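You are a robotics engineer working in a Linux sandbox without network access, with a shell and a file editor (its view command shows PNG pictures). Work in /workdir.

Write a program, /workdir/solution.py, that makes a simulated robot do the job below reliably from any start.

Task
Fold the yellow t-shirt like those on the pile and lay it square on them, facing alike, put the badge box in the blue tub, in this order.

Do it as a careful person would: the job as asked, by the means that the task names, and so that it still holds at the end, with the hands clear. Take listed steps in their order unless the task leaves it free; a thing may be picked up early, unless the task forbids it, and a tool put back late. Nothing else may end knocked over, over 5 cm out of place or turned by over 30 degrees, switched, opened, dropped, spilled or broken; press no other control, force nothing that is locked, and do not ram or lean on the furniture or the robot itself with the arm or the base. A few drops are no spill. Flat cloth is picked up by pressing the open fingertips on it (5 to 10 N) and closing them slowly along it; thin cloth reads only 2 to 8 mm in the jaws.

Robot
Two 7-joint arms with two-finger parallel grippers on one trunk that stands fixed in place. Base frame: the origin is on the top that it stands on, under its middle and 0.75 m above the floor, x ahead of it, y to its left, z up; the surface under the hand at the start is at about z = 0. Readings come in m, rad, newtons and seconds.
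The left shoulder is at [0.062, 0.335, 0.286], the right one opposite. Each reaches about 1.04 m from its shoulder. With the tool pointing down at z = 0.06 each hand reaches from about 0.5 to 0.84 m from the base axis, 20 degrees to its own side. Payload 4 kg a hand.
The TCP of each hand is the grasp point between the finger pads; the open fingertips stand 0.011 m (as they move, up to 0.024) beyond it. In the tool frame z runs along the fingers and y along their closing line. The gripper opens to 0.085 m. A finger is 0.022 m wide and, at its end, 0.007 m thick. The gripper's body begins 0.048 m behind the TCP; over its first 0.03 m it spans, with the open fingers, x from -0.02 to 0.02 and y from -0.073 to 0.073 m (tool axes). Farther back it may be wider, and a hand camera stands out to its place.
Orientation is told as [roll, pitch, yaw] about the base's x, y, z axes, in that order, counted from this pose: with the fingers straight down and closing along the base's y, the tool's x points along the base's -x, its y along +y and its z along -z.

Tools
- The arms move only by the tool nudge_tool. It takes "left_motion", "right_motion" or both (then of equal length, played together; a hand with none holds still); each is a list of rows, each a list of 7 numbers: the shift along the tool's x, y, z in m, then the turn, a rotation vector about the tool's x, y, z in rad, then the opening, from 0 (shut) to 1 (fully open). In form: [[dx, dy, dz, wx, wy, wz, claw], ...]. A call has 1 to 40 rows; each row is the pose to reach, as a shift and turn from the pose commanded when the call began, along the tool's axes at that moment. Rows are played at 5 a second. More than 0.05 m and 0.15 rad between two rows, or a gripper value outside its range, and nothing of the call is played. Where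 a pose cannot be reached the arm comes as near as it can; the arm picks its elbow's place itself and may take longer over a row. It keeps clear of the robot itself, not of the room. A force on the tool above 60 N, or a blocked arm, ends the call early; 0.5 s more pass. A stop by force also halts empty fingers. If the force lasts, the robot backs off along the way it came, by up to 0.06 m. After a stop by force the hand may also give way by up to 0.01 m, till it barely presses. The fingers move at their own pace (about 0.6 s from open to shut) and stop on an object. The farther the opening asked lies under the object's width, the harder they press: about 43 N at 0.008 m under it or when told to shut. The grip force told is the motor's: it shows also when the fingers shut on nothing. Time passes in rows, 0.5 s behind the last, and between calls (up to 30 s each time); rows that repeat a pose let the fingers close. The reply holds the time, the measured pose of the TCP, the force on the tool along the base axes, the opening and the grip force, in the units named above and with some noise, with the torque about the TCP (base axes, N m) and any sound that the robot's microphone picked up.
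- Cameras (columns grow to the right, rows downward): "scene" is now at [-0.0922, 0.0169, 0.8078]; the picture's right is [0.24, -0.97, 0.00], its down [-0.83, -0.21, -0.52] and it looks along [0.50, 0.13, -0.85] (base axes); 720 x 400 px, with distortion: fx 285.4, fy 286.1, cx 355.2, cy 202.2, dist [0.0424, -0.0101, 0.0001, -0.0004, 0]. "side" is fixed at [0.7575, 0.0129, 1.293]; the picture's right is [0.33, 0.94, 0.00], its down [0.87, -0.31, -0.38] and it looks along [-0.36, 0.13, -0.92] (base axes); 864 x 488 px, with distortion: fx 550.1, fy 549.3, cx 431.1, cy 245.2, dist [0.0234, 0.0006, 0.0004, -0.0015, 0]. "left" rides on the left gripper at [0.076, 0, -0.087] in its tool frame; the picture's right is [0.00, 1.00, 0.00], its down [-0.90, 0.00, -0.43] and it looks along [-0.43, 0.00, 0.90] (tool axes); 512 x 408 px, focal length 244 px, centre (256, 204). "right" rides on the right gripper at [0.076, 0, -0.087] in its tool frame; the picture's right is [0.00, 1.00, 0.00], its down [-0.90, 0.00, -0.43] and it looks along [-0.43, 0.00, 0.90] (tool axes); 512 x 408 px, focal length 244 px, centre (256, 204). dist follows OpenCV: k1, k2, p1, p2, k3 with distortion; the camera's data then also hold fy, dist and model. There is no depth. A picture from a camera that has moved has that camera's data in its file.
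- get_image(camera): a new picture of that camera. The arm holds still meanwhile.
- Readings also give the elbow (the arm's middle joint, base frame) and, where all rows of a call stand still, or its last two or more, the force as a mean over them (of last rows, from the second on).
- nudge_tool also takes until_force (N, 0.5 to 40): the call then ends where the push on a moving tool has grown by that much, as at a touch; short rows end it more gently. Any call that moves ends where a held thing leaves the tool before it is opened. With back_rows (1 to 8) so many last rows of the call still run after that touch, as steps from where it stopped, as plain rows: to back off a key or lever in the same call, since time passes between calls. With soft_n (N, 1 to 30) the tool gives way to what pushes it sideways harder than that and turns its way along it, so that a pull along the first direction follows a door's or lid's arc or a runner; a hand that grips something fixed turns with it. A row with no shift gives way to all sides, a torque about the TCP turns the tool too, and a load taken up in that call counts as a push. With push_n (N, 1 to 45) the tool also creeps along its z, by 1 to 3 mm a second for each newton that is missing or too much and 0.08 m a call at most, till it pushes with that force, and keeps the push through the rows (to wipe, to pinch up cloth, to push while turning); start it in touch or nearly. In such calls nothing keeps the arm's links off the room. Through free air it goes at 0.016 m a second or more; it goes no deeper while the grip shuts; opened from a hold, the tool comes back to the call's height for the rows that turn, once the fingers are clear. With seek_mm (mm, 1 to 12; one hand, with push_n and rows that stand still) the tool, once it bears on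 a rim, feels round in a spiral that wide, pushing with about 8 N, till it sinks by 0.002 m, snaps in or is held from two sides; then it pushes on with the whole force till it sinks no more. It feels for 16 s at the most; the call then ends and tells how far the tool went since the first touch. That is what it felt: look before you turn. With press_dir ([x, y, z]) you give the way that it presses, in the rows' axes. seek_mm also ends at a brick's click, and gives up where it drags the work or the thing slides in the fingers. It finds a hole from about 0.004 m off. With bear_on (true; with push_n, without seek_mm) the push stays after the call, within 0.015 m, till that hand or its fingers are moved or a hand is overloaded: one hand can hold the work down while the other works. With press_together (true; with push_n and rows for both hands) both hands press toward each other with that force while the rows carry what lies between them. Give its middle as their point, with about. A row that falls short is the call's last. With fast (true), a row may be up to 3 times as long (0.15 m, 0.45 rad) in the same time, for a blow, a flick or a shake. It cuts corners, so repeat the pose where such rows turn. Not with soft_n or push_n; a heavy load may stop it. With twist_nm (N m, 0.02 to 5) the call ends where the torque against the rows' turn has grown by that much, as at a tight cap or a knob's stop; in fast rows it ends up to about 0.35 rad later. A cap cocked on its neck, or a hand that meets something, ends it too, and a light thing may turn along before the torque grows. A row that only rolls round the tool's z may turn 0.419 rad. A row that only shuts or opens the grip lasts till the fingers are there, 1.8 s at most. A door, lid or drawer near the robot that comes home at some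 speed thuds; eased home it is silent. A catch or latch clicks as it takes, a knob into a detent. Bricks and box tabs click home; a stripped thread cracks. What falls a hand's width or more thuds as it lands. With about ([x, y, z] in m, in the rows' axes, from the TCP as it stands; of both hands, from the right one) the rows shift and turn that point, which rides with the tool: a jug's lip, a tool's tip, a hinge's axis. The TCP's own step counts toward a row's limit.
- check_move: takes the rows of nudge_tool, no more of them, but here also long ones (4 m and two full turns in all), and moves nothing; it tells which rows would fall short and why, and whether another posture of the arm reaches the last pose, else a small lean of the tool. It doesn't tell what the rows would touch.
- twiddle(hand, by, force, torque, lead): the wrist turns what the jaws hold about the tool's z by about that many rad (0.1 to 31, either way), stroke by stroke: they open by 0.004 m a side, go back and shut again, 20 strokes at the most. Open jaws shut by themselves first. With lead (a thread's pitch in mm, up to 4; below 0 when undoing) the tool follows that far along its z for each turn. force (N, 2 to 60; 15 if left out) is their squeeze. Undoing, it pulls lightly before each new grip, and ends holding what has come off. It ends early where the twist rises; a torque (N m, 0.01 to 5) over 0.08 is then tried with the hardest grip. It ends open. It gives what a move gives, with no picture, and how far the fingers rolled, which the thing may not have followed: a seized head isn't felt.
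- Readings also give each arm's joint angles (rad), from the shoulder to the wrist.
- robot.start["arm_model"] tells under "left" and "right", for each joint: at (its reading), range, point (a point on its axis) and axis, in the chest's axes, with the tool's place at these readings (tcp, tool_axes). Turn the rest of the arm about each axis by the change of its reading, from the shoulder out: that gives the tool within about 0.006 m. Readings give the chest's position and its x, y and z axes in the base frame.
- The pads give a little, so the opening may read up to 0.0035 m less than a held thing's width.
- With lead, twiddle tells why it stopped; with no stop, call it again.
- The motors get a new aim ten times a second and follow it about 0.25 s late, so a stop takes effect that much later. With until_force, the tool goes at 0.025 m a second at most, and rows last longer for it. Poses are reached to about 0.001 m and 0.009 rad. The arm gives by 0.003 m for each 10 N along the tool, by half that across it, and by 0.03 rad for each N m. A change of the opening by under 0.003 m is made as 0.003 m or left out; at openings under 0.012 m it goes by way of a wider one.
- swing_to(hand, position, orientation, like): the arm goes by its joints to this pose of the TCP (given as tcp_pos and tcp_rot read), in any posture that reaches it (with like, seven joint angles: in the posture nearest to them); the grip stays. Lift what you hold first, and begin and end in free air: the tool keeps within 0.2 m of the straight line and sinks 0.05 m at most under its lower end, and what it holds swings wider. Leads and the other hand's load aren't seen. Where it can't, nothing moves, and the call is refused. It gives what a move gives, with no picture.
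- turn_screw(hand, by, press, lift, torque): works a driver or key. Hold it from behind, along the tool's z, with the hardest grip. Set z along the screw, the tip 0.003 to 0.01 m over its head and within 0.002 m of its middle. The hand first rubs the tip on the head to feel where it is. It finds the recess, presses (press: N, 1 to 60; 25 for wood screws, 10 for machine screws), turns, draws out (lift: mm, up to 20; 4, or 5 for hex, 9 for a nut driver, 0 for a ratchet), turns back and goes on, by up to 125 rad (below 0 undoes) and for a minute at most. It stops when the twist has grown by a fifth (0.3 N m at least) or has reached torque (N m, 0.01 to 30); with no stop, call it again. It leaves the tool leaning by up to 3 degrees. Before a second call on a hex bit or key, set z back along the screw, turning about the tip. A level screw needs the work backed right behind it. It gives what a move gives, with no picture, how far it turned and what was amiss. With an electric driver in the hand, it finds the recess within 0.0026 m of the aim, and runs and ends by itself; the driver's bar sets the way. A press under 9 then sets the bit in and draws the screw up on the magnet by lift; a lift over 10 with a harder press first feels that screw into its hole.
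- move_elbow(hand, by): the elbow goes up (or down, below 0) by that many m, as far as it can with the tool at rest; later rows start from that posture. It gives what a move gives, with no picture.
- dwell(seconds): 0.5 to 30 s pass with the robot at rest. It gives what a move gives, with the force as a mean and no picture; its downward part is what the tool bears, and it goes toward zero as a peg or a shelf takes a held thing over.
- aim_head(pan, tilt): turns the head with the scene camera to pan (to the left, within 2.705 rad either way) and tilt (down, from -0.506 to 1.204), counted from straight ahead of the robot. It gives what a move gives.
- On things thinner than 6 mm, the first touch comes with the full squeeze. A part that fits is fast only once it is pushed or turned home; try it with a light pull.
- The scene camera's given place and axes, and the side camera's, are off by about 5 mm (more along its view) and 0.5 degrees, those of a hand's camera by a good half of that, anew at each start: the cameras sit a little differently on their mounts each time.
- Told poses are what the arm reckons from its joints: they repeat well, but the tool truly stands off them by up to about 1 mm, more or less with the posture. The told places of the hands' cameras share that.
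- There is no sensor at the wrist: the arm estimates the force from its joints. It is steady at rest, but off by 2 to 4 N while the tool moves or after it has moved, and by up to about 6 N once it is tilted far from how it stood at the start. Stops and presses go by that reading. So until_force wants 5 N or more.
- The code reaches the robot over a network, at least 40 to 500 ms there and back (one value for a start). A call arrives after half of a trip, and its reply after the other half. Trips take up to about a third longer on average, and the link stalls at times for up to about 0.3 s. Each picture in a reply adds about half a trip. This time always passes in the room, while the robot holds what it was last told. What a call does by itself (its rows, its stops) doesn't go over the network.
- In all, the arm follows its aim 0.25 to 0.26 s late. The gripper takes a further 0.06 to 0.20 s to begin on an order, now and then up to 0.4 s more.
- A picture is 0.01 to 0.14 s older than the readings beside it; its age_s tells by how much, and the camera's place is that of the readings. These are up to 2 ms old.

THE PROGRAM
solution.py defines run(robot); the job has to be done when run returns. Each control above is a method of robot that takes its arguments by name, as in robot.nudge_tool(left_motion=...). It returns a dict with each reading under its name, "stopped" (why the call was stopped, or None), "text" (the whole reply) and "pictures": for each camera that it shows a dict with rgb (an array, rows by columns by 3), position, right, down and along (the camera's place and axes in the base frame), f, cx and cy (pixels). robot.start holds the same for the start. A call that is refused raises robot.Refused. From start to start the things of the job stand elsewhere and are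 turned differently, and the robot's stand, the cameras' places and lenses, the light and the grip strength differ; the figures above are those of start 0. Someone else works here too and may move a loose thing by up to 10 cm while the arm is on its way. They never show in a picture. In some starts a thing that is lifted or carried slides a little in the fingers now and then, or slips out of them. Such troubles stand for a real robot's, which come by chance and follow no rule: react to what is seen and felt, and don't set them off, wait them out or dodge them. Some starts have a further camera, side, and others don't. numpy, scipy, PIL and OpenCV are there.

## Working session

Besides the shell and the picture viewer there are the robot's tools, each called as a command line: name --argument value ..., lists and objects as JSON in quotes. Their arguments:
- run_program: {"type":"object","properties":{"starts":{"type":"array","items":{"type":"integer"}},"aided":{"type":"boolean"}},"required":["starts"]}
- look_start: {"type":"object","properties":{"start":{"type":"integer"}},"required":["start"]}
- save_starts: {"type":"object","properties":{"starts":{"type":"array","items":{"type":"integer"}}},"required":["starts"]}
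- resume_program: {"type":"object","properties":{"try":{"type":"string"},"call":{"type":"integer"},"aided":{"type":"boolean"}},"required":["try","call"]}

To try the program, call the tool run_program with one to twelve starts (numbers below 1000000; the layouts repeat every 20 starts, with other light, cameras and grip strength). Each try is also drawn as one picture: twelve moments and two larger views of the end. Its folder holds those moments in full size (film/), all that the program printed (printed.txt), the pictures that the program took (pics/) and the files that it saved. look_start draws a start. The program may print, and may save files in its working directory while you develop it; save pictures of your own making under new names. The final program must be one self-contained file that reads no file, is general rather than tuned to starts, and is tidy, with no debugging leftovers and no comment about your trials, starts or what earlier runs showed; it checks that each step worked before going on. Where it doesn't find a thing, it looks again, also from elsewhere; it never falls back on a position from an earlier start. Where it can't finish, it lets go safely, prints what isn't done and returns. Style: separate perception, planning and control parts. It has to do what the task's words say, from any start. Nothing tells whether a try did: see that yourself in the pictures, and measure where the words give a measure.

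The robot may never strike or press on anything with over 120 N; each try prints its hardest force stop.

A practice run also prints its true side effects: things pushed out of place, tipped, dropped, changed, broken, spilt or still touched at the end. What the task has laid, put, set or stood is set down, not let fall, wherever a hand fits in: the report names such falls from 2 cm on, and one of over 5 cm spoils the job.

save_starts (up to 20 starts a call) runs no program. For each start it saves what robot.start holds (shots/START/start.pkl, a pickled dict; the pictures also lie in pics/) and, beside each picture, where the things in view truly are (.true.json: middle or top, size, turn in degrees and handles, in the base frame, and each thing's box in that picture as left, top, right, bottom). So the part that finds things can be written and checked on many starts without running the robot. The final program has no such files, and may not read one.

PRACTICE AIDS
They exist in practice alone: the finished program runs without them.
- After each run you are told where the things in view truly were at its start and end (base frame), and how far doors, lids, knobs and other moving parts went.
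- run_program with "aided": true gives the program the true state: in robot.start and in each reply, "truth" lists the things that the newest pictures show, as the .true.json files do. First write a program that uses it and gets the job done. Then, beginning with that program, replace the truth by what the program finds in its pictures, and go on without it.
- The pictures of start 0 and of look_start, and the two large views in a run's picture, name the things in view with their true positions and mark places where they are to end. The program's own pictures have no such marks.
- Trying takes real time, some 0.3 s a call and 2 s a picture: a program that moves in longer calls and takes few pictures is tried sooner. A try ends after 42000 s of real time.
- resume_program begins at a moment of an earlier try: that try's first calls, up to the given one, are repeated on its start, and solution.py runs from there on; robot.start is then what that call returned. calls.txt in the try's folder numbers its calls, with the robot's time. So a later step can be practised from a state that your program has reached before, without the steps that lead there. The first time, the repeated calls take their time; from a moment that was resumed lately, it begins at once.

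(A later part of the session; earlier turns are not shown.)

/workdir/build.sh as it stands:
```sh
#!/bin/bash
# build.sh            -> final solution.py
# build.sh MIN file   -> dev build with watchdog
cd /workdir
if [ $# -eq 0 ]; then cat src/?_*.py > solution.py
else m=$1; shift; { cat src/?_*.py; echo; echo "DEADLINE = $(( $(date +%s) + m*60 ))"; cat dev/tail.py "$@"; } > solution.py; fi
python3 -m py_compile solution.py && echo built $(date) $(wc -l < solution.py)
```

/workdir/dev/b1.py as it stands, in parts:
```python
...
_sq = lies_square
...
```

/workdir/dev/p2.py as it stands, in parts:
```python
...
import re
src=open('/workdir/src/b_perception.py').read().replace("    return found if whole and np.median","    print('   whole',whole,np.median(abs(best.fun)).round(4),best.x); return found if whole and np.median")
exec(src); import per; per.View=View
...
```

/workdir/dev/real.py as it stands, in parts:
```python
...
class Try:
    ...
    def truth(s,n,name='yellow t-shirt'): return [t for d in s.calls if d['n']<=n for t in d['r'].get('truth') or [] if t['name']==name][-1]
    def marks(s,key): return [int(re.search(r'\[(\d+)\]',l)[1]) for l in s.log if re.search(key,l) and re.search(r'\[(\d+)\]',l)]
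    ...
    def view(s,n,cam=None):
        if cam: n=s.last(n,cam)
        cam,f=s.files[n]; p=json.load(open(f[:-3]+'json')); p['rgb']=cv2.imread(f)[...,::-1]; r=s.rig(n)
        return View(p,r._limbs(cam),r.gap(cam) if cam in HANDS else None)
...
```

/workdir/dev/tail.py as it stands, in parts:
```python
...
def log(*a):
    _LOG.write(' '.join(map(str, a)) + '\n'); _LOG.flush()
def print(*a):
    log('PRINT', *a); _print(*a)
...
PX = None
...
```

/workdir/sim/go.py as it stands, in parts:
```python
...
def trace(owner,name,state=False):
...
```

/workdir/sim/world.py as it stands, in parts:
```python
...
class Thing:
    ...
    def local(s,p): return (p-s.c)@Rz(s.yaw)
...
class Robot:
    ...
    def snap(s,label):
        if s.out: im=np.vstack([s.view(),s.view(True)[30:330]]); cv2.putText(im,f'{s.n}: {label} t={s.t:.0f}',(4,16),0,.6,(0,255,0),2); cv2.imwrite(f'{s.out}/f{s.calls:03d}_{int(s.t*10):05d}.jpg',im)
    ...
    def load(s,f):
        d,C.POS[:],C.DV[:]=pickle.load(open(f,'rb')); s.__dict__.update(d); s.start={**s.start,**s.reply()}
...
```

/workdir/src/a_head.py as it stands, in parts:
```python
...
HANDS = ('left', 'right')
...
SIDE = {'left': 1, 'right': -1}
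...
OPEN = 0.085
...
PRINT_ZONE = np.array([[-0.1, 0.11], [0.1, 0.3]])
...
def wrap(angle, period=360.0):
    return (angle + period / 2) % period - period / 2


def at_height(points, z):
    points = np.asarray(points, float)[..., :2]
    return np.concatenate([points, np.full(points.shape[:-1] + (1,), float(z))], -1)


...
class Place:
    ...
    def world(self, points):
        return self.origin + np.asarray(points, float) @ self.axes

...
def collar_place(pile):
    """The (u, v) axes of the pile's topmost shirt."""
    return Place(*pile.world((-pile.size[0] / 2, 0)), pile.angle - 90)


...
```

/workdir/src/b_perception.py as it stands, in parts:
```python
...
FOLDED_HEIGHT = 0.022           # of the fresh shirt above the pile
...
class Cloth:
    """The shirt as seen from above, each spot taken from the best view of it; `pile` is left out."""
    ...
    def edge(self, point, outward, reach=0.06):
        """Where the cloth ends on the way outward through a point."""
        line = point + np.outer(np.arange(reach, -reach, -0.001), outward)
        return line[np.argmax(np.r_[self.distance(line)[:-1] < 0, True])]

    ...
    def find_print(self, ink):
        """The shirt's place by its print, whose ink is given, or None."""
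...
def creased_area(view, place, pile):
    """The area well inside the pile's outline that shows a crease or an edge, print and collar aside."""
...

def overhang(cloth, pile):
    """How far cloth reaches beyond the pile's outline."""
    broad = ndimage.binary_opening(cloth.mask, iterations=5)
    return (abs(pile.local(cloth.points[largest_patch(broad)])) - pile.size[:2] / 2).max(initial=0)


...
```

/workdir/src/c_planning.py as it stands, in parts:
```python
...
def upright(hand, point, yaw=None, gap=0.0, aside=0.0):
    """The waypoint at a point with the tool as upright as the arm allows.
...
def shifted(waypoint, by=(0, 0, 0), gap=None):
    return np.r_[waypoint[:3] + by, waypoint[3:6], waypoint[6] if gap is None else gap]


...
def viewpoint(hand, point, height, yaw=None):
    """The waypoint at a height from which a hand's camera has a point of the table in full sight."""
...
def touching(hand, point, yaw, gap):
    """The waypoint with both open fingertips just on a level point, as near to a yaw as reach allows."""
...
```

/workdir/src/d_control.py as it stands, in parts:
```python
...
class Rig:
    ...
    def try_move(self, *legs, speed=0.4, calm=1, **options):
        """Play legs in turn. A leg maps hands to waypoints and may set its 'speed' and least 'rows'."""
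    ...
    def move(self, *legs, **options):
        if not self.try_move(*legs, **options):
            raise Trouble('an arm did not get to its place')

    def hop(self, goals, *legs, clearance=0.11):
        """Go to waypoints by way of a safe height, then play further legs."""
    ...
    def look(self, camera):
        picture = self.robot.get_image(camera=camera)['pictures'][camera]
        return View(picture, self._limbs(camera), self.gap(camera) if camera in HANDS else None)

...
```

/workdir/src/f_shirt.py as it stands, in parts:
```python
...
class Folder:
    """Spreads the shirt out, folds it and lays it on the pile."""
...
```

```bash
cd /workdir && cat src/f_shirt.py
```

```text
# ================================================================ the job: the shirt

PINCH_FORCE = 8.0
DIAGONAL = 0.68                 # a shirt that hangs this long is held by a corner
LOWEST_REACH = 0.18             # z under which a level hand's camera would meet the basket
TIP_GUESSES = ((0.03, 0.01), (0.035, 0.06), (0.035, -0.035), (0.05, 0.03))     # rise and depth
SPREAD_Y = 0.045                # y of the flat shirt's middle
FOLD_X, COLLAR_Y = 0.48, -0.195 # where the halved shirt's collar is laid
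SIDE_FOLD_SLACK = 0.003         # what a side fold's rounding takes up
CROSS_FOLD_SLACK = 0.025        # what the cross fold's rounding takes up
HEM_GRIP = 0.038                # how far from the hem it is pinched together with the chest
FOLD_GRIP = 0.012               # how far from the cross fold's edge it is pinched
COLLAR_GRIP = (0.09, 0.035)     # (u, v) beside the collar, where even the folded shirt is one layer
LAYS = 4                        # how often the shirt is laid on the pile at the most


class Folder:
    """Spreads the shirt out, folds it and lays it on the pile."""

    def __init__(self, rig, desk):
        self.rig, self.desk = rig, desk
        self.tried = []
        self.lays, self.neat = 0, False

    # ---------------------------------------------------------------- gripping

    def require(self, *hands):
        if not all(self.rig.holds_cloth(hand) for hand in hands):
            raise Trouble('the shirt is not in the fingers')

    def pinch(self, spots, height=0.0, gap=PINCH_GAP):
        """Press the open fingertips on flat cloth and close them along it. Spots: hand -> (point, yaw)."""
        down = {hand: touching(hand, at_height(point, height + 0.004), yaw, gap)
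                for hand, (point, yaw) in spots.items()}
        self.rig.hop({hand: shifted(down[hand], (0, 0, 0.04)) for hand in down}, {**down, 'speed': 0.1})
        closing = np.r_[gap, np.linspace(gap, 0.007, int(gap / 0.025) + 2), 0]
        for gaps in (closing, (0, 0)):
            tracks = {hand: np.array([shifted(self.rig.now[hand], gap=step) for step in gaps]) for hand in down}
            if self.rig.play(tracks, push_n=PINCH_FORCE):
                break
        self.require(*down)

    def release(self, *hands):
        """Open the fingers; near the table, draw them out along their length."""
        loose = {hand: shifted(self.rig.now[hand], gap=min(self.rig.gap(hand) + 0.035, OPEN)) for hand in hands}
        lifted = {hand: shifted(there, -0.11 * (there[2] < 0.2) * tool_axes(*there[3:6])[:, 2]) for hand, there in loose.items()}
        self.rig.try_move(loose, {'rows': 1}, lifted, speed=0.25)

    def put_down(self):
        """Lower whatever the hands hold to the table's middle and let go of it."""
        hands = [hand for hand in HANDS if self.rig.holds_cloth(hand)]
        if hands:
            spots = {hand: (0.45, -0.02 + 0.12 * SIDE[hand] * (len(hands) - 1)) for hand in hands}
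            high = max(0.4 if len(hands) > 1 else 0.65, *(self.rig.tip(hand)[2] for hand in hands))
            for hand in set(HANDS) - set(hands):
                self.release(hand)
                self.rig.try_move({hand: upright(hand, (0.42, 0.45 * SIDE[hand], 0.35), gap=OPEN)})
            self.rig.try_move(*({hand: upright(hand, (*spots[hand], z)) for hand in hands} for z in (high, 0.05)))
        self.release(*HANDS)

    # ---------------------------------------------------------------- looking

    def survey(self):
        """Look at the table with both hands and the head."""
        self.rig.settle({hand: viewpoint(hand, np.array([0.43, y]), 0.42, 90.0 * SIDE[hand])
                         for hand, y in (('left', 0.31), ('right', -0.07))})
        return Cloth([self.rig.look(camera) for camera in (*HANDS, 'scene')], self.desk.pile)

    def look_closely(self, place):
        """See the shirt from its neck to its cross fold in one picture; give it and its place anew."""
        middle = place.world((0, 0.22))
        yaw = easy_yaw('right', middle, place.angle + 90)
        self.rig.hop({'left': upright('left', (0.42, 0.55, 0.42), gap=OPEN), 'right': viewpoint('right', middle, 0.4, yaw)})
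        cloth = Cloth([self.rig.look('right')], self.desk.pile)
        return cloth, cloth.find_print(self.desk.ink)

    # ---------------------------------------------------------------- from a heap to two corners

    def pick_up(self, cloth):
        """Take the heap by a fold on its top; give the hand that has it."""
        rig = self.rig
        hand = 'left' if cloth.thickest_spot()[1] > 0.15 else 'right'
        rig.hop({OTHER[hand]: reaching_in(OTHER[hand], (0.6, 0.1 * SIDE[OTHER[hand]], 0.35), 0.2, OPEN),
                 hand: viewpoint(hand, cloth.thickest_spot(), 0.33)})
        spot = Cloth([rig.look(hand)], self.desk.pile, 0.05).thickest_spot()
        for z in (0.085, 0.055, 0.03) if cloth.area < 0.12 else ():
            down = upright(hand, at_height(spot, z), gap=0.06)
            rig.try_move({hand: shifted(down, (0, 0, 0.08))}, {hand: down}, {hand: shifted(down, gap=0)}, speed=0.3)
            if rig.holds_cloth(hand):
                return hand
        self.pinch({hand: (spot, outward(hand, spot))})
        return hand

    def pick_up_by_collar(self, place, height):
        """Take the shirt beside its collar, from where it unfurls best; give the hand that has it."""
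        hand = 'left' if place.origin[1] > 0.5 else 'right'
        spot = place.world(np.multiply(COLLAR_GRIP, (-SIDE[hand], 1)))
        self.rig.hop({OTHER[hand]: upright(OTHER[hand], (0.42, 0.62 * SIDE[OTHER[hand]], 0.4), gap=OPEN)})
        self.pinch({hand: (spot, place.angle + 90)}, height)
        return hand

    def hang_up(self, holder, height):
        """Raise the shirt clear of the table, which is then cleared, and make the other hand ready."""
        rig, taker = self.rig, OTHER[holder]
        high = upright(holder, at_height(rig.tip(holder), 0.6))
        rig.move({holder: high}, {holder: hanging_pose(holder, height)}, speed=0.35, calm=6)
        self.require(holder)
        if holder == 'right':
            self.desk.send_board_home()
        ready = reaching_in(taker, (0.6, 0.1 * SIDE[taker], 0.35), 0.2, OPEN)
        if norm(ready[:3] - rig.tip(taker)) > 0.03:
            rig.hop({taker: ready})

    def find_tip(self, holder, rise, depth):
        """Bring the free hand's camera level with the lowest lobe; give its place once it is still."""
        rig, taker, last = self.rig, OTHER[holder], None
        for _ in range(8):
            self.require(holder)
            head = rig.look('scene')
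            hanging = hanging_cloth(head, rig.tip(holder), self.desk.pile)
            if not len(hanging):
                continue
            rough = lowest_part(hanging, 0.02)
            height = max(rough[2] + 0.02, LOWEST_REACH)
            if abs(height - rig.tip(taker)[2]) > 0.07:
                rig.move({taker: reaching_in(taker, at_height(rig.tip(holder), height), 0.17, OPEN)})
                continue
            tip = hanging_tip(rig.look(taker), head, rig.tip(holder), self.desk.pile, rise, depth)
            if tip is not None and last is not None and norm(tip - last) < 0.025:
                return (tip + last) / 2
            last = tip
        if last is None:
            raise Trouble('the end of the hanging shirt is not to be seen')
        return last

    def take_tip(self, holder):
        """Grip the lowest lobe of the hanging shirt with the free hand."""
        rig, taker = self.rig, OTHER[holder]
        for rise, depth in TIP_GUESSES:
            tip = self.find_tip(holder, rise, depth)
            there = reaching_in(taker, tip, -0.02, OPEN)
            rig.move({taker: reaching_in(taker, tip, 0.08, OPEN)}, {taker: there, 'speed': 0.2},
                     {taker: shifted(there, gap=0)})
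            if rig.holds_cloth(taker):
                return
            rig.move({taker: reaching_in(taker, at_height(rig.tip(holder), tip[2]), 0.17, OPEN)})
        raise Trouble('the end of the hanging shirt cannot be gripped')

    def hand_over(self, holder):
        """Raise the lower grip over the upper one, which then lets go."""
        rig, riser = self.rig, OTHER[holder]
        length = norm(rig.tip(holder) - rig.tip(riser)) - 0.03
        top = hanging_pose(riser, 0.97)
        below = top[:3] + length * np.array([0, 0.2 * SIDE[holder], -0.98])
        end = {riser: top, holder: reaching_in(holder, below, 0.0, 0.0)}
        rig.move(*wheel(rig.now, end, riser), speed=0.35, calm=5)
        rig.move({holder: shifted(end[holder], gap=OPEN)}, {'rows': 2},
                 {holder: reaching_in(holder, below, 0.15, OPEN)},
                 {holder: reaching_in(holder, at_height(top, 0.26), 0.17, OPEN)})

    def take_corners(self, holder):
        """Regrip by the lowest point till the hands have two opposite corners, and hold them level."""
        rig = self.rig
        for regrips in range(5):
            self.take_tip(holder)
            length = norm(rig.tip('left') - rig.tip('right'))
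            if regrips and length > DIAGONAL - 0.02 * (regrips - 1):
                break
            self.hand_over(holder)
            holder = OTHER[holder]
        else:
            raise Trouble('the shirt does not unfurl')
        end = {hand: upright(hand, (0.70, 0.155 + SIDE[hand] * length / 2, 0.55), 90.0 * SIDE[hand]) for hand in HANDS}
        rig.move(*wheel(rig.now, end, OTHER[holder]), speed=0.35, calm=5)
        self.require(*HANDS)

    def lay_doubled(self, cloth, place, height=0.0):
        """Take the shirt by two corners and lay it doubled along that diagonal, which bares the shoulders."""
        self.tried.clear()
        holder = self.pick_up_by_collar(place, height) if place else self.pick_up(cloth)
        self.hang_up(holder, 0.97 if place else 0.85)
        self.take_corners(holder)
        self.rig.carry(Hold(self.rig.now), (0.73, 0.155, 0.5, 90), (0.215, 0.155, 0.015, 90), calm=3)
        self.release(*HANDS)

    # ---------------------------------------------------------------- spreading and folding

    def spread(self, cloth, place):
        """Lift the shirt by its shoulders and lay it out with the print up; give the hem's heading."""
        rig = self.rig
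        self.pinch(fold_line_pinches(shoulder_spots(cloth, place), 90))
        hold = Hold(rig.now)
        x, start, _, line = hold.stance
        y = SPREAD_Y + (hold.stance[:2] - place.origin) @ direction(line)
        rig.carry(hold, (max(x, 0.48), (start + y) / 2, 0.3, (line + 90) / 2), (0.62, y, 0.64, 90), (0.78, y, 0.61, 90))
        self.require(*HANDS)
        if shows_print(rig.look('scene'), hold.stance):
            rig.carry(hold, (0.24, y, 0.63, 90))
            toward, path = 180.0, ((0.26, 0.57), (0.74, 0.22), (0.74, 0.02))
        else:
            toward, path = 0.0, ((0.77, 0.51), (0.3, 0.08), (0.16, 0.06), (0.15, 0.015))
        rig.carry(hold, *((x, y, z, 90) for x, z in path), calm=3)
        self.release(*HANDS)
        return toward

    def fold_in_half(self, toward):
        """Lift the spread shirt by both side seams, turn its chest to the right and lay it down chest up."""
        rig, length, goal = self.rig, self.desk.pile.size[0], 180.0 - toward
        cloth = self.survey()
        place = cloth.find_hem(toward)
        if not place:
            raise Trouble('the hem does not lie flat')
        self.pinch(fold_line_pinches(seam_spots(cloth, place, length), goal))
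        hold = Hold(rig.now)
        x, y, _, line = hold.stance
        high, end = length + 0.05, COLLAR_Y + length
        rig.carry(hold, (x, y, 0.2, line), (x, y, high, line), (FOLD_X, -0.05, high, goal),
                  (FOLD_X, COLLAR_Y - 0.025, high, goal))
        self.require(*HANDS)
        rig.carry(hold, (FOLD_X, COLLAR_Y + 0.01, length - 0.015, goal), (FOLD_X, end - 0.03, 0.025, goal),
                  (FOLD_X, end - 0.015, 0.01, goal), speed=0.25, calm=3)
        self.release(*HANDS)

    def lay_on_pile(self, cloth, place):
        """Pinch both layers along one side fold and let the shirt down on the pile in a zigzag."""
        rig, pile = self.rig, self.desk.pile
        u = pile.size[1] / 2 + SIDE_FOLD_SLACK
        fold = pile.size[0] + fold_misfits(cloth, place, pile.size[0])[1]
        hem = 2 * fold + CROSS_FOLD_SLACK - SHIRT_LENGTH
        grips = np.array([(u, hem + HEM_GRIP), (u, fold - FOLD_GRIP)])
        self.pinch(fold_line_pinches(place.world(grips), pile.angle), gap=DEEP_PINCH_GAP)
        hold = Hold(rig.now)
        x, y, _, line = hold.stance
        stances = zigzag(pile, grips)
        rig.carry(hold, (x - 0.05, y, 0.2, line), (x - 0.12, y, stances[0][2], line), stances[0], speed=0.25)
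        self.require(*HANDS)
        rig.carry(hold, *stances[1:], speed=0.2, calm=2)
        self.release(*HANDS)

    # ---------------------------------------------------------------- the whole fold

    def check_on_pile(self):
        """Tell whether the shirt stays on the pile; if it does not lie square, begin it anew."""
        rig, desk, pile = self.rig, self.desk, self.desk.pile
        rig.hop({'right': upright('right', (0.42, -0.2, 0.35), gap=OPEN), 'left': viewpoint('left', pile.origin, 0.42, 90.0)})
        view = rig.look('left')
        cloth = Cloth([view], None, pile.top + FOLDED_HEIGHT / 2)
        place = cloth.find_print(desk.ink)
        self.lays += 1
        self.neat = bool(place) and lies_square(view, cloth, place, pile)
        if self.neat or self.lays == LAYS:
            desk.pile = Block(*pile.origin, pile.angle, pile.size + (0, 0, FOLDED_HEIGHT))
            return True
        print('Trying again: the shirt does not lie square.')
        self.lay_doubled(cloth, place or collar_place(pile), pile.top)
        return False

    def next_step(self):
        """Do what the shirt, as it lies, needs next; tell whether it is then on the pile."""
        desk = self.desk
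        whole = self.survey()
        if not whole.area:
            raise Trouble('the shirt is not to be seen')
        place = whole.find_print(desk.ink)
        if place:
            cloth, place = self.look_closely(place)
        if place and is_halved(cloth, place, desk.pile) and self.may_try('lay on pile'):
            desk.shirt_end = whole.points[whole.mask][:, 1].max() + 0.012
            desk.slide_board(max(PILE_NEAR, desk.shirt_end + BOARD[1] / 2))
            desk.shirt_end = TABLE[0, 1]
            self.lay_on_pile(cloth, place)
            return self.check_on_pile()
        desk.send_board_home()
        neck = None if place else whole.find_neck()
        if neck and self.may_try('spread'):
            self.fold_in_half(self.spread(whole, neck))
        else:
            self.lay_doubled(whole, place)
        return False

    def may_try(self, step):
        """Allow each step three times since the shirt was last shaken out."""
        self.tried.append(step)
        return self.tried.count(step) <= 3

    def fold(self):
        for _ in range(16):
            try:
                if self.next_step():
                    return
            except Trouble as trouble:
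                print(f'Trying again: {trouble}.')
                self.put_down()
        raise Trouble('the shirt could not be folded')


# ================================================================ the job

def persist(step, recover, tries=3):
    """Do a step; after trouble, recover and try it again."""
    for tries_left in reversed(range(tries)):
        try:
            return step()
        except Trouble as trouble:
            recover()
            if not tries_left:
                raise
            print(f'Trying again: {trouble}.')


def run(robot):
    rig = Rig(robot)
    desk = Desk(rig)
    folder = Folder(rig, desk)
    to_do = [('find the things', lambda: persist(desk.survey, rig.withdraw)),
             ('make room', lambda: persist(desk.make_room, desk.let_go)),
             ('fold the shirt onto the pile', folder.fold),
             ('put the moved things back', lambda: persist(desk.put_back, desk.let_go)),
             ('put the badge box in the tub', lambda: persist(desk.put_box_in_tub, desk.let_go)),
             ('take the hands away', rig.withdraw)]
    for index, (_, step) in enumerate(to_do):
        try:
            step()
        except Trouble as trouble:
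            print(f'Giving up: {trouble}. Not done: ' + ', '.join(name for name, _ in to_do[index:]) + '.')
            return
    print('The badge box is in the tub, and the shirt is on the pile'
          + ('.' if folder.neat else ', but not done neatly.'))
```

```bash
cd /workdir && cat dev/tail.py dev/b1.py dev/an8.py dev/real.py
```

```text
# ======================================================================== DEV ONLY
import json as _json, os as _os, time as _time, traceback as _tb, pickle as _pickle
np.set_printoptions(precision=3, suppress=True, linewidth=200)
_LOG = open('log.txt', 'w'); _J = open('calls.jsonl', 'w')
try: LANE = int(_os.getcwd().rsplit('start', 1)[1].split('_')[0])
except Exception: LANE = 0
_print = print
def log(*a):
    _LOG.write(' '.join(map(str, a)) + '\n'); _LOG.flush()
def print(*a):
    log('PRINT', *a); _print(*a)
class Stop(BaseException): pass
class Proxy:
    def __init__(s, robot):
        s.r = robot; s.start = robot.start; s.Refused = robot.Refused; s.n = 0; s.t = robot.start.get('t', 0); s.side = 'side' in robot.start.get('pictures', {}) or _os.path.exists('pics/000_side.png')
        s.truth = {}; s.deadline = DEADLINE; s.note('start', {}, {k: v for k, v in robot.start.items() if k != 'arm_model'})
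    def note(s, name, kw, r):
        _J.write(_json.dumps({'n': s.n, 'name': name, 'kw': kw, 'r': {k: v for k, v in r.items() if k != 'pictures'}}, default=lambda o: np.asarray(o).tolist()) + '\n'); _J.flush()
        for t in r.get('truth') or []: s.truth[t['name']] = t
    def __getattr__(s, name):
        def call(**kw):
            if _time.time() > s.deadline: raise Stop()
            t = _time.time()
            try: r = getattr(s.r, name)(**kw)
            except s.Refused as e:
                log(f'   REFUSED {name} {e}'); _J.write(_json.dumps({'n': s.n, 'name': name, 'kw': kw, 'refused': str(e)}, default=lambda o: np.asarray(o).tolist()) + '\n'); raise
            s.n += 1; s.note(name, kw, r); hands = [h for h in HANDS if h + '_motion' in kw or kw.get('hand') == h]
            opt = {k: v for k, v in kw.items() if k in ('fast', 'push_n', 'until_force', 'camera')}
            rows = len(kw[hands[0] + '_motion']) if name == 'nudge_tool' else ''
            dt = r.get('t', s.t) - s.t; s.t = r.get('t', s.t)
            log(f"   [{s.n}] {name} {rows} {opt or ''} t={s.t} dt={dt:.1f} real={_time.time() - t:.0f} {_time.strftime('%H:%M')}", ('STOP ' + r['stopped'][:150]) if r.get('stopped') else '')
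            for h in hands:
                log(f"        {h[0]} {np.array(r[h + '_tcp_pos'])} F{np.array(r[h + '_force'])} w={r[h + '_width']} g={r[h + '_grip_force']} q{np.round(r[h + '_joint angles'], 1)}")
            extra = [l for l in r.get('text', '').split('\n') if l and not l.startswith(('t:', 'left_', 'right_', 'chest', 'head pan', 'left joints', 'right joints', 'stopped')) and name != 'get_image']
            if extra: log('        TEXT', ' | '.join(extra)[:400])
            return r
        return call
    def snap(s, *cams):
        for c in cams:
            if c != 'side' or s.side: s.get_image(camera=c)
def brief(x):
    if isinstance(x, Block): return f'B({x.origin} {x.angle:.0f} {x.size})'
    if isinstance(x, Place): return f'P({x.origin} {x.angle:.0f})'
    if isinstance(x, (tuple, list)): return '(' + ','.join(map(brief, x)) + ')'
    if isinstance(x, float): return f'{x:.3f}'
    return str(x) if isinstance(x, (str, int, np.ndarray, type(None), np.bool_)) else ''
PX = None
def trace(owner, name, after=()):
    fn = getattr(owner, name) if owner else globals()[name]
    def w(*a, **k):
        if owner in (Folder, Desk): log(f'> [{PX.n}] {name}')
        try: r = fn(*a, **k)
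        except Trouble as e:
            log(f'< [{PX.n}] t={PX.t} {name} TROUBLE {e}'); raise
        log(f'< [{PX.n}] t={PX.t} {name} {brief(r)}')
        PX.snap(*after)
        return r
    setattr(owner, name, w) if owner else globals().__setitem__(name, w)
def _wrapfind(name, attr):
    fn = getattr(Cloth, name)
    def f(self, *a):
        pl = fn(self, *a); m = getattr(self, attr, 9)
        im = np.dstack([self.mask * 200, self.ink * 255, ~self.seen * 100]).astype(np.uint8)
        if pl: cv2.polylines(im, [np.rint(((pl.world(np.vstack([top_edge(np.linspace(-.374, .374, 60)), [(.235, .25), (.235, .365), (-.235, .365), (-.235, .25)]])) - TABLE[0]) / CELL)[:, ::-1]).astype(np.int32)], True, (0, 255, 255))
        im = im[::-1, ::-1].copy(); cv2.putText(im, f'{LANE}:{PX.n} {name[5:]} {m:.4f}', (4, 350), 0, .8, (0, 255, 0), 2); cv2.imwrite(f'm{PX.n:03d}_{name[5:]}.png', im)
        log(f'  {name} {m:.4f} {brief(pl)} area {self.area:.3f}')
        return pl
    setattr(Cloth, name, f)
_wrapfind('find_neck', 'neck_misfit'); _wrapfind('find_print', 'print_misfit')
def save_state(folder):
    log(f'STATE {PX.n} ' + repr(_pickle.dumps(({k: (v if not isinstance(v, Block) else ('B', *v.origin, v.angle, tuple(v.size), v.foot)) for k, v in folder.desk.__dict__.items() if k not in ('rig', 'ink')}, folder.rig.now, folder.tried)).hex()))
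    np.save('ink.npy', folder.desk.ink)
_run = run
def run(robot):
    global PX
    PX = Proxy(robot); log('LANE', LANE, _time.ctime())
    try: dev_run(PX)
    except Stop: log('STOPPED', _time.ctime())
    except Exception: log(_tb.format_exc())
    log('END', PX.t, _time.ctime())
for _n in ('pick_up', 'find_tip', 'take_tip', 'hand_over', 'take_corners', 'check_on_pile', 'look_closely'): trace(Folder, _n)
trace(Folder, 'pinch', ('left', 'right'))
for _n in ('lay_doubled', 'spread', 'fold_in_half', 'lay_on_pile'): trace(Folder, _n, ('side',))
for _n in ('survey', 'find_basket', 'find_pile', 'find_box', 'find_tray', 'find_tub', 'slide_basket', 'slide_board', 'slide_tray', 'put_box_in_tub'): trace(Desk, _n)
for _n in ('is_halved', 'hanging_tip', 'shows_print', 'lies_square', 'fold_misfits', 'shoulder_spots', 'seam_spots'): trace(None, _n)
_carry = Rig.carry
def _c(self, hold, *st, **k):
    _carry(self, hold, *st, **k); log('   stance', hold.stance, round(hold.span, 3))
    if st[-1][2] > 0.2: PX.snap('side', *(['scene'] if st[-1][0] < .7 else []))
Rig.carry = _c
_pd = Folder.put_down
def _put_down(self):
    log('PUT DOWN'); PX.snap('scene', 'side'); _pd(self)
Folder.put_down = _put_down
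_ns = Folder.next_step
def _nx(self):
    global RIG; RIG = self.rig
    save_state(self); log(f'> [{PX.n}] t={PX.t} next_step'); return _ns(self)
Folder.next_step = _nx
_sq = lies_square
def lies_square(cloth, place, pile):
    t = collar_place(pile); m = PRINT_ZONE.mean(0); L = pile.local(cloth.points[cloth.mask])
    log('  SQUARE offset', t.local(place.world(m)) - m, 'angle', round(wrap(place.angle - t.angle), 1), 'low', L.min(0) + pile.size[:2] / 2, 'high', L.max(0) - pile.size[:2] / 2, _sq(cloth, place, pile))
    PX.snap('side', 'scene')
    try:
        for p, h, yaw in (((0, -.08), .2, 90.), ((.12, 0), .2, 0.)):
            RIG.hop({'left': viewpoint('left', pile.origin + p, h, yaw)}); PX.snap('left')
    except Trouble as e: log('LOOK TROUBLE', e)
    return True
_rel = Folder.release
def _release(self, *hands):
    if self.tried[-1:] == ['lay on pile']: PX.snap('left', 'right', 'side')
    _rel(self, *hands)
Folder.release = _release
trace(Cloth, 'find_hem')
def dev_run(robot): _run(robot)
import sys; sys.path.insert(0,'/workdir/dev')
from real import *
for run,lanes in zip(sys.argv[1::2],sys.argv[2::2]):
  for lane in map(int,lanes.split(',')):
    T=Try(run,lane)
    for n in T.marks(r'< .*lies_square'):
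        pile=T.pile(n); v=T.view(n,'left'); cl=Cloth([v],None,pile.top+FOLDED_HEIGHT/2); pl=cl.find_print(np.load(T.dir+'/ink.npy')); t=collar_place(pile); m=PRINT_ZONE.mean(0)
        L=pile.local(cl.points[largest_patch(ndimage.binary_opening(cl.mask,iterations=5))])
        print(run,lane,n,'offset',t.local(pl.world(m))-m,'angle %.1f'%wrap(pl.angle-t.angle),'over %.3f'%overhang(cl,pile),-(L.min(0)+pile.size[:2]/2),L.max(0)-pile.size[:2]/2,'creased %.1f cm2'%(1e4*creased_area(v,pl,pile)),lies_square(v,cl,pl,pile))
"""offline access to real tries: views with limbs, states"""
import json,glob,re,os,sys,numpy as np,cv2
sys.path.insert(0,'/workdir/sim'); import mont
np.set_printoptions(precision=3,suppress=True,linewidth=220)
for _f in sorted(glob.glob('/workdir/src/?_*.py')): exec(compile(open(_f).read(),_f,'exec'))
class Try:
    def __init__(s,run,lane):
        s.dir=glob.glob(f'/workdir/runs/{run}_*start{lane}')[0]; s.lane=lane
        s.calls=[d for d in map(json.loads,open(s.dir+'/calls.jsonl')) if 'r' in d]; s.log=open(s.dir+'/log.txt').read().split('\n')
        s.files={}
        for cam in('scene','left','right','side'):
            fs=[f for f in sorted(glob.glob(f'{s.dir}/pics/*_{cam}.png')) if not os.path.basename(f).startswith('000_')]
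            for d,f in zip([d for d in s.calls if d['name']=='get_image' and d['kw']['camera']==cam],fs): s.files[d['n']]=(cam,f)
    def state(s,n): return [d['r'] for d in s.calls if d['n']<=n and 'left_tcp_pos' in d['r']][-1]
    def truth(s,n,name='yellow t-shirt'): return [t for d in s.calls if d['n']<=n for t in d['r'].get('truth') or [] if t['name']==name][-1]
    def marks(s,key): return [int(re.search(r'\[(\d+)\]',l)[1]) for l in s.log if re.search(key,l) and re.search(r'\[(\d+)\]',l)]
    def rig(s,n):
        r=Rig.__new__(Rig); r.state=s.state(n); return r
    def tip(s,n,h): return s.rig(n)._measured(h)[0]
    def last(s,n,cam): return max(k for k,(c,f) in s.files.items() if k<=n and c==cam)
    def view(s,n,cam=None):
        if cam: n=s.last(n,cam)
        cam,f=s.files[n]; p=json.load(open(f[:-3]+'json')); p['rgb']=cv2.imread(f)[...,::-1]; r=s.rig(n)
        return View(p,r._limbs(cam),r.gap(cam) if cam in HANDS else None)
    def pile(s,n=999):
        l=[l for l in s.log if re.search(r'< .*find_pile B',l) and int(re.search(r'\[(\d+)\]',l)[1])<=n][-1]; v=[float(x) for x in re.findall(r'-?\d+\.?\d*',l.split('B(')[1])]
        return Block(v[0],v[1],v[2],v[3:6])
```

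```bash
cd /workdir && python3 dev/an8.py 012 12,13,14,15,16; python3 dev/ortho.py 012 12,13,14,15,16 3; cat dev/ortho.py
```

```text
012 12 113 offset [-0.006 -0.011] angle 3.0 over 0.040 [0.04  0.002] [ 0.016 -0.001] creased 2.3 cm2 False
012 13 117 offset [-0.002 -0.005] angle 2.4 over 0.051 [0.016 0.   ] [ 0.051 -0.002] creased 48.6 cm2 False
012 14 111 offset [-0.006 -0.008] angle 2.3 over 0.007 [ 0.007 -0.001] [-0.005 -0.003] creased 0.0 cm2 True
012 15 113 offset [ 0.001 -0.   ] angle 2.1 over 0.005 [0.005 0.   ] [-0.004 -0.001] creased 2.9 cm2 True
012 16 119 offset [ 0.011 -0.012] angle 2.5 over 0.017 [0.017 0.005] [ 0.017 -0.   ] creased 23.0 cm2 False
"""ortho.py RUN lanes : top views (0.75 mm/px) of the halved shirt and of the result on the pile"""
import sys; sys.path.insert(0,'/workdir/dev')
from real import *
def ortho(view,place,lo,hi,z,cell=0.001):
    g=grid(lo,hi,cell); im=view.sample(at_height(place.world(g),z)); return np.ascontiguousarray(np.clip(im*1.25,0,255).astype(np.uint8)[...,::-1])
def rect(im,lo,cell,a,b,col):
    p=[tuple(np.rint((np.array(q)-lo)/cell).astype(int)[::-1].tolist()) for q in (a,b)]; cv2.rectangle(im,p[0],p[1],col,1)
if __name__=='__main__':
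    ims=[];labs=[]
    for lane in map(int,sys.argv[2].split(',')):
        T=Try(sys.argv[1],lane)
        for n in T.marks(r'< .*lies_square'):
            pile=T.pile(n); lo=np.array((-.25,-.2)); im=ortho(T.view(n,'left'),pile,lo,-lo,pile.top+0.02); rect(im,lo,.001,-pile.size[:2]/2,pile.size[:2]/2,(0,255,0)); ims.append(im); labs.append(f'{lane}:{n}')
    mont.montage(ims,int(sys.argv[3]) if len(sys.argv)>3 else 3,400,labels=labs)
```

View /workdir/sim/v.png

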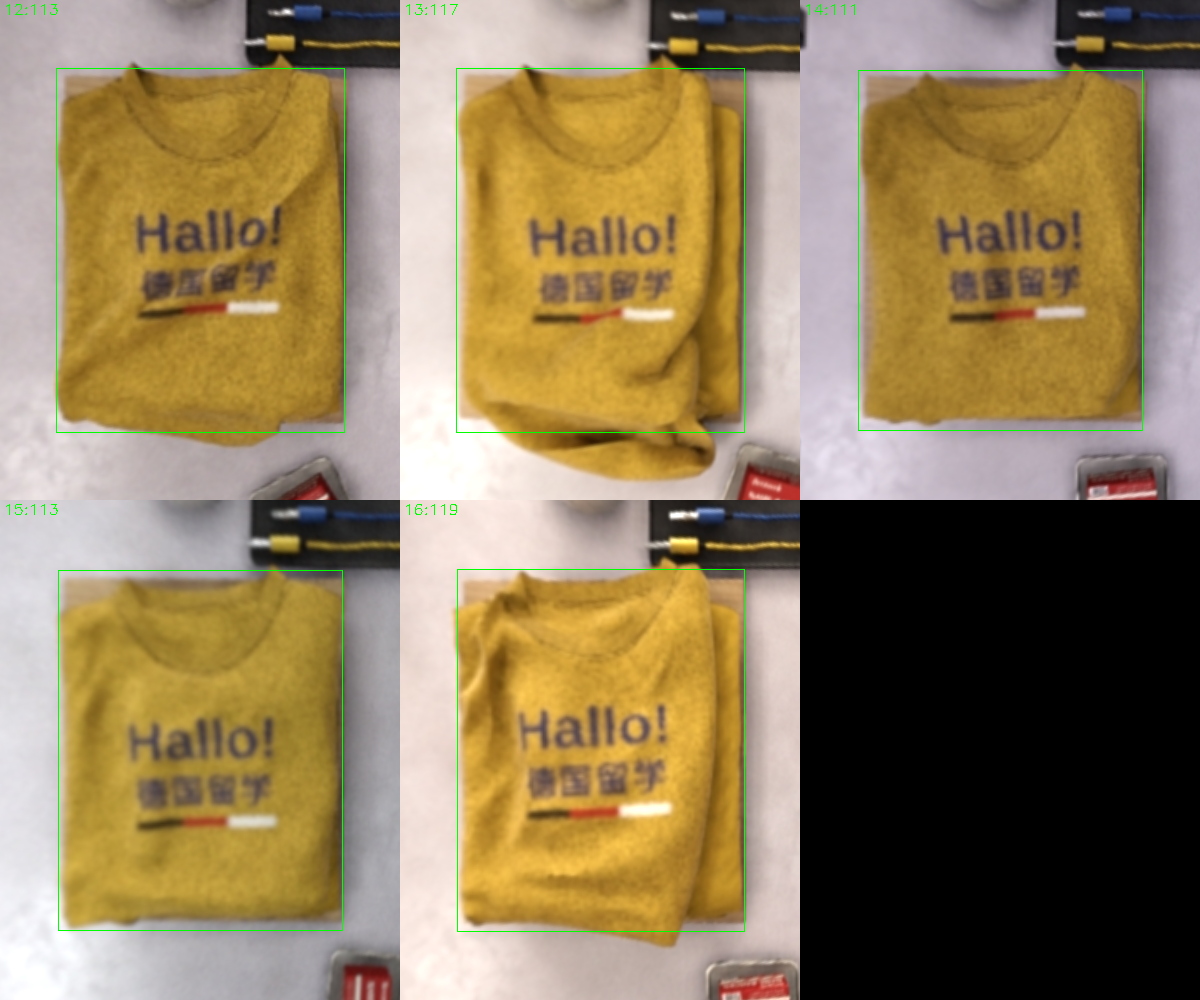

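```bash
cd /workdir && python3 - <<'EOF'
import re
p='src/b_perception.py'; s=open(p).read()
a=s.index('def overhang(cloth, pile):'); 
s=s[:a]+'''def overhangs(cloth, pile):
    """How far the cloth reaches beyond the pile's fold and beyond its sides, at spots along each of them."""
    target, (length, width) = collar_place(pile), pile.size[:2]
    edges = [((-width / 2 + 0.03, length), (width / 2 - 0.03, length), target.axes[1]),
             *(((side * width / 2, 0.08), (side * width / 2, length - 0.04), side * target.axes[0]) for side in (1, -1))]
    return np.array([[(cloth.edge(spot, outward) - spot) @ outward for spot in target.world(np.linspace(a, b, 20))]
                     for a, b, outward in edges])


def lies_square(view, cloth, place, pile):
    """Whether the shirt on the pile is smooth, has its print over the pile's and its edges along the pile's."""
    target, middle = collar_place(pile), PRINT_ZONE.mean(0)
    offset = abs(target.local(place.world(middle)) - middle).max()
    beyond = overhangs(cloth, pile)
    return (offset < 0.018 and abs(wrap(place.angle - target.angle)) < 6 and abs(beyond).max() < 0.021
            and np.ptp(beyond, axis=1).max() < 0.02 and creased_area(view, place, pile) < 0.0006)
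'''
open(p,'w').write(s)
open('dev/an8.py','w').write('''import sys; sys.path.insert(0,'/workdir/dev')
from real import *
for run,lanes in zip(sys.argv[1::2],sys.argv[2::2]):
  for lane in map(int,lanes.split(',')):
    T=Try(run,lane)
    for n in T.marks(r'< .*lies_square'):
        pile=T.pile(n); v=T.view(n,'left'); cl=Cloth([v],None,pile.top+FOLDED_HEIGHT/2); pl=cl.find_print(np.load(T.dir+'/ink.npy')); t=collar_place(pile); m=PRINT_ZONE.mean(0)
        o=overhangs(cl,pile)
        print(run,lane,n,'offset',t.local(pl.world(m))-m,'angle %.1f'%wrap(pl.angle-t.angle),'far/+u/-u min',o.min(1),'max',o.max(1),'creased %.1f cm2'%(1e4*creased_area(v,pl,pile)),lies_square(v,cl,pl,pile))
''')
EOF
python3 dev/an8.py 012 12,13,14,15,16; ls sim; cat sim/devtest.py; python3 - <<'EOF'
import sys; sys.path.insert(0,'/workdir/dev')
from real import *
T=Try('012',14)
print(T.truth(999))
print(open(T.dir+'/printed.txt').read()[-1500:])
EOF
```

```text
012 12 113 offset [-0.006 -0.011] angle 3.0 far/+u/-u min [-0.012 -0.008 -0.005] max [0.016 0.003 0.   ] creased 2.3 cm2 False
012 13 117 offset [-0.002 -0.005] angle 2.4 far/+u/-u min [-0.01  -0.008 -0.006] max [ 0.051 -0.003 -0.002] creased 48.6 cm2 False
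012 14 111 offset [-0.006 -0.008] angle 2.3 far/+u/-u min [-0.011 -0.012 -0.007] max [-0.004 -0.001 -0.002] creased 0.0 cm2 True
012 15 113 offset [ 0.001 -0.   ] angle 2.1 far/+u/-u min [-0.012 -0.006 -0.006] max [-0.005 -0.001 -0.003] creased 2.9 cm2 True
012 16 119 offset [ 0.011 -0.012] angle 2.5 far/+u/-u min [-0.01  -0.004 -0.004] max [ 0.017  0.002 -0.   ] creased 23.0 cm2 False
a.txt
b.txt
ck.sh
cl.py
cl2.py
cloth.py
devtest.py
go.py
heaps
jit.py
kin.py
lab.py
lab2.py
mont.py
o
old_a_head.py
old_c_control.py
render.py
t0.py
tops.py
two.sh
v.png
v1.png
v2.png
world.py
x0.py
x1.py
x2.py
x2b.py
x3.py
x4.py
x5.py
x6.py
y1.py
y2.py
y3.py
z1.py
z2.py
z3.py
z4.py
z5.py
z6.py
"""run /workdir/solution.py (dev build) in the stand-in"""
import os,sys,shutil,runpy
os.environ['OMP_NUM_THREADS']=os.environ['OPENBLAS_NUM_THREADS']='1'
from world import *
cv2.setNumThreads(1)
n=int(sys.argv[1]); out=f'/workdir/sim/o/000_start{n}'; shutil.rmtree(out,ignore_errors=True); os.makedirs(out); os.chdir(out)
R=Robot(n,out=out,**{'lb':.016,'comp':.03,**eval('dict('+','.join(sys.argv[2:])+')')})
g={'__name__':'sol'}; exec(compile(open('/workdir/solution.py').read(),'solution.py','exec'),g)
_ft=g['Folder'].take_tip
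def _take_tip(self,holder):
    R.rehang(holder); R.idle(.4); return _ft(self,holder)
g['Folder'].take_tip=_take_tip
g['run'](R); print({k:(np.round(T.c-T.c0,3).tolist()) for k,T in R.th.items()},'sim',round(R.t),'awake',round(R.awake))
{'name': 'yellow t-shirt', 'centre': [0.389, 0.735, 0.058], 'corners': [[0.531, 0.847, 0.077], [0.217, 0.87, 0.049], [0.238, 0.587, 0.05], [0.553, 0.607, 0.059]], 'top_z': 0.093, 'own_corners': [[0.272, 0.725, 0.05], [0.23, 0.793, 0.047], [0.334, 0.665, 0.046], [0.359, 0.78, 0.062]], 'lies_open': 0.28, 'neck': [0.209, 0.731, 0.047]}
The shirt is on the pile and the badge box is in the tub.
```

```bash
cd /workdir && python3 - <<'EOF'
s=open('dev/b1.py').read()
a=s.index('_sq = lies_square'); b=s.index('_rel = Folder.release')
s=s[:a]+'''_sq = lies_square
CHECKS = []
def _report(tag, view, cloth, place, pile):
    t = collar_place(pile); m = PRINT_ZONE.mean(0); o = overhangs(cloth, pile); ok = _sq(view, cloth, place, pile)
    log(f'  {tag} [{PX.n}] offset', t.local(place.world(m)) - m, 'angle', round(wrap(place.angle - t.angle), 1), 'min', o.min(1), 'max', o.max(1), 'creased', round(1e4 * creased_area(view, place, pile), 1), ok, PX.truth.get('yellow t-shirt'))
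    return ok
def _closeups(pile):
    for p, h, yaw in (((0, -.08), .2, 90.), ((.12, 0), .2, 0.)):
        RIG.hop({'left': viewpoint('left', pile.origin + p, h, yaw)}); PX.snap('left')
def lies_square(view, cloth, place, pile):
    ok = _report('SQUARE', view, cloth, place, pile); CHECKS.append(ok)
    PX.snap('side', 'scene')
    try:
        _closeups(pile)
        if ok and len(CHECKS) <= 2:
            t = collar_place(pile)
            down = {h: touching(h, at_height(t.world((-SIDE[h] * 0.12, pile.size[0] - 0.047)), pile.top + 0.017), pile.angle + 90 * SIDE[h], 0.055) for h in HANDS}
            up = {h: shifted(down[h], (0, 0, 0.07)) for h in HANDS}
            log(f'> [{PX.n}] PAT')
            RIG.hop({'left': up['left']}); RIG.hop({'right': up['right']})
            RIG.try_move(down, {'rows': 1}, speed=0.1); PX.snap('left'); RIG.move(up, speed=0.15)
            RIG.hop({'right': upright('right', (0.42, -0.2, 0.35), gap=OPEN), 'left': viewpoint('left', pile.origin, 0.42, 90.0)})
            view = RIG.look('left'); cloth = Cloth([view], None, pile.top + FOLDED_HEIGHT / 2); again = cloth.find_print(INK[0])
            if again: _report('PATTED', view, cloth, again, pile)
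            _closeups(pile)
    except Trouble as e: log('LOOK TROUBLE', e)
    return len(CHECKS) > 1
INK = []
_cp = Folder.check_on_pile
def _check(self):
    INK[:] = [self.desk.ink]; return _cp(self)
Folder.check_on_pile = _check
'''+s[b:]
s=s.replace("'pick_up', 'find_tip',","'pick_up', 'pick_up_by_collar', 'hang_up', 'find_tip',")
s=s.replace("'shows_print', 'lies_square', ","'shows_print', ")
s=s.replace("trace(Cloth, 'find_hem')","trace(Cloth, 'find_hem'); trace(None, 'lies_square')")
open('dev/b1.py','w').write(s)
EOF
cat dev/b1.py | head -30; nproc; ./build.sh 60 dev/b1.py && cd sim && (timeout 560 python3 devtest.py 12 > a.txt 2>&1; tail -5 a.txt; grep -v '^   ' o/000_start12/log.txt | cut -c1-220 | grep -v STATE | tail -80)
```

```text
for _n in ('pick_up', 'pick_up_by_collar', 'hang_up', 'find_tip', 'take_tip', 'hand_over', 'take_corners', 'check_on_pile', 'look_closely'): trace(Folder, _n)
trace(Folder, 'pinch', ('left', 'right'))
for _n in ('lay_doubled', 'spread', 'fold_in_half', 'lay_on_pile'): trace(Folder, _n, ('side',))
for _n in ('survey', 'find_basket', 'find_pile', 'find_box', 'find_tray', 'find_tub', 'slide_basket', 'slide_board', 'slide_tray', 'put_box_in_tub'): trace(Desk, _n)
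for _n in ('is_halved', 'hanging_tip', 'shows_print', 'fold_misfits', 'shoulder_spots', 'seam_spots'): trace(None, _n)
_carry = Rig.carry
def _c(self, hold, *st, **k):
    _carry(self, hold, *st, **k); log('   stance', hold.stance, round(hold.span, 3))
    if st[-1][2] > 0.2: PX.snap('side', *(['scene'] if st[-1][0] < .7 else []))
Rig.carry = _c
_pd = Folder.put_down
def _put_down(self):
    log('PUT DOWN'); PX.snap('scene', 'side'); _pd(self)
Folder.put_down = _put_down
_ns = Folder.next_step
def _nx(self):
    global RIG; RIG = self.rig
    save_state(self); log(f'> [{PX.n}] t={PX.t} next_step'); return _ns(self)
Folder.next_step = _nx
_sq = lies_square
CHECKS = []
def _report(tag, view, cloth, place, pile):
    t = collar_place(pile); m = PRINT_ZONE.mean(0); o = overhangs(cloth, pile); ok = _sq(view, cloth, place, pile)
    log(f'  {tag} [{PX.n}] offset', t.local(place.world(m)) - m, 'angle', round(wrap(place.angle - t.angle), 1), 'min', o.min(1), 'max', o.max(1), 'creased', round(1e4 * creased_area(view, place, pile), 1), ok, PX.truth.get('yellow t-shirt'))
    return ok
def _closeups(pile):
    for p, h, yaw in (((0, -.08), .2, 90.), ((.12, 0), .2, 0.)):
        RIG.hop({'left': viewpoint('left', pile.origin + p, h, yaw)}); PX.snap('left')
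def lies_square(view, cloth, place, pile):
    ok = _report('SQUARE', view, cloth, place, pile); CHECKS.append(ok)
2
built Fri Jan 1 11:33:43 UTC 2027 1577
Trying again: the shirt is not in the fingers.
Trying again: the shirt is not in the fingers.
Trying again: the shirt is not in the fingers.
Giving up: the shirt could not be folded. Not done: fold the shirt onto the pile, put the moved things back, put the badge box in the tub, take the hands away.
{'basket': [0.0, -0.268, 0.0], 'board': [0.0, 0.0, 0.0], 'pile': [0.0, 0.0, 0.0], 'box': [0.0, 0.0, 0.0], 'tub': [0.0, 0.0, 0.0], 'tray': [0.0, 0.0, 0.0]} sim 318 awake 157
< [190] t=253.5 lay_doubled TROUBLE the shirt is not in the fingers
PRINT Trying again: the shirt is not in the fingers.
PUT DOWN
> [192] t=255.5 next_step
  find_print 0.3193 P([0.019 0.037] -87) area 0.232
> [196] look_closely
  find_print 0.3143 P([0.018 0.038] -87) area 0.160
< [198] t=260.7 look_closely (,P([0.018 0.038] -87))
< [198] t=260.7 fold_misfits [0.1 0.1]
< [198] t=260.7 is_halved False
> [198] lay_doubled
> [198] pick_up_by_collar
> [199] pinch
< [201] t=266.0 pinch TROUBLE the shirt is not in the fingers
< [201] t=266.0 pick_up_by_collar TROUBLE the shirt is not in the fingers
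< [201] t=266.0 lay_doubled TROUBLE the shirt is not in the fingers
PRINT Trying again: the shirt is not in the fingers.
PUT DOWN
> [203] t=268.0 next_step
  find_print 0.3213 P([0.019 0.037] -87) area 0.232
> [207] look_closely
  find_print 0.3147 P([0.017 0.038] -87) area 0.160
< [209] t=273.2 look_closely (,P([0.017 0.038] -87))
< [209] t=273.2 fold_misfits [0.1 0.1]
< [209] t=273.2 is_halved False
> [209] lay_doubled
> [209] pick_up_by_collar
> [210] pinch
< [212] t=278.5 pinch TROUBLE the shirt is not in the fingers
< [212] t=278.5 pick_up_by_collar TROUBLE the shirt is not in the fingers
< [212] t=278.5 lay_doubled TROUBLE the shirt is not in the fingers
PRINT Trying again: the shirt is not in the fingers.
PUT DOWN
> [214] t=280.5 next_step
  find_print 0.3200 P([0.019 0.037] -87) area 0.232
> [218] look_closely
  find_print 0.3151 P([0.018 0.038] -87) area 0.160
< [220] t=285.6 look_closely (,P([0.018 0.038] -87))
< [220] t=285.6 fold_misfits [0.1 0.1]
< [220] t=285.6 is_halved False
> [220] lay_doubled
> [220] pick_up_by_collar
> [221] pinch
< [223] t=291.0 pinch TROUBLE the shirt is not in the fingers
< [223] t=291.0 pick_up_by_collar TROUBLE the shirt is not in the fingers
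< [223] t=291.0 lay_doubled TROUBLE the shirt is not in the fingers
PRINT Trying again: the shirt is not in the fingers.
PUT DOWN
> [225] t=293.0 next_step
  find_print 0.3192 P([0.019 0.037] -87) area 0.232
> [229] look_closely
  find_print 0.3150 P([0.018 0.038] -87) area 0.160
< [231] t=298.1 look_closely (,P([0.018 0.038] -87))
< [231] t=298.1 fold_misfits [0.1 0.1]
< [231] t=298.1 is_halved False
> [231] lay_doubled
> [231] pick_up_by_collar
> [232] pinch
< [234] t=303.5 pinch TROUBLE the shirt is not in the fingers
< [234] t=303.5 pick_up_by_collar TROUBLE the shirt is not in the fingers
< [234] t=303.5 lay_doubled TROUBLE the shirt is not in the fingers
PRINT Trying again: the shirt is not in the fingers.
PUT DOWN
> [236] t=305.4 next_step
  find_print 0.3205 P([0.019 0.038] -87) area 0.232
> [240] look_closely
  find_print 0.3144 P([0.017 0.038] -87) area 0.160
< [242] t=310.6 look_closely (,P([0.017 0.038] -87))
< [242] t=310.6 fold_misfits [0.1 0.1]
< [242] t=310.6 is_halved False
> [242] lay_doubled
> [242] pick_up_by_collar
> [243] pinch
< [245] t=315.9 pinch TROUBLE the shirt is not in the fingers
< [245] t=315.9 pick_up_by_collar TROUBLE the shirt is not in the fingers
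< [245] t=315.9 lay_doubled TROUBLE the shirt is not in the fingers
PRINT Trying again: the shirt is not in the fingers.
PUT DOWN
PRINT Giving up: the shirt could not be folded. Not done: fold the shirt onto the pile, put the moved things back, put the badge box in the tub, take the hands away.
END 317.9 Fri Jan  1 11:35:38 2027
```

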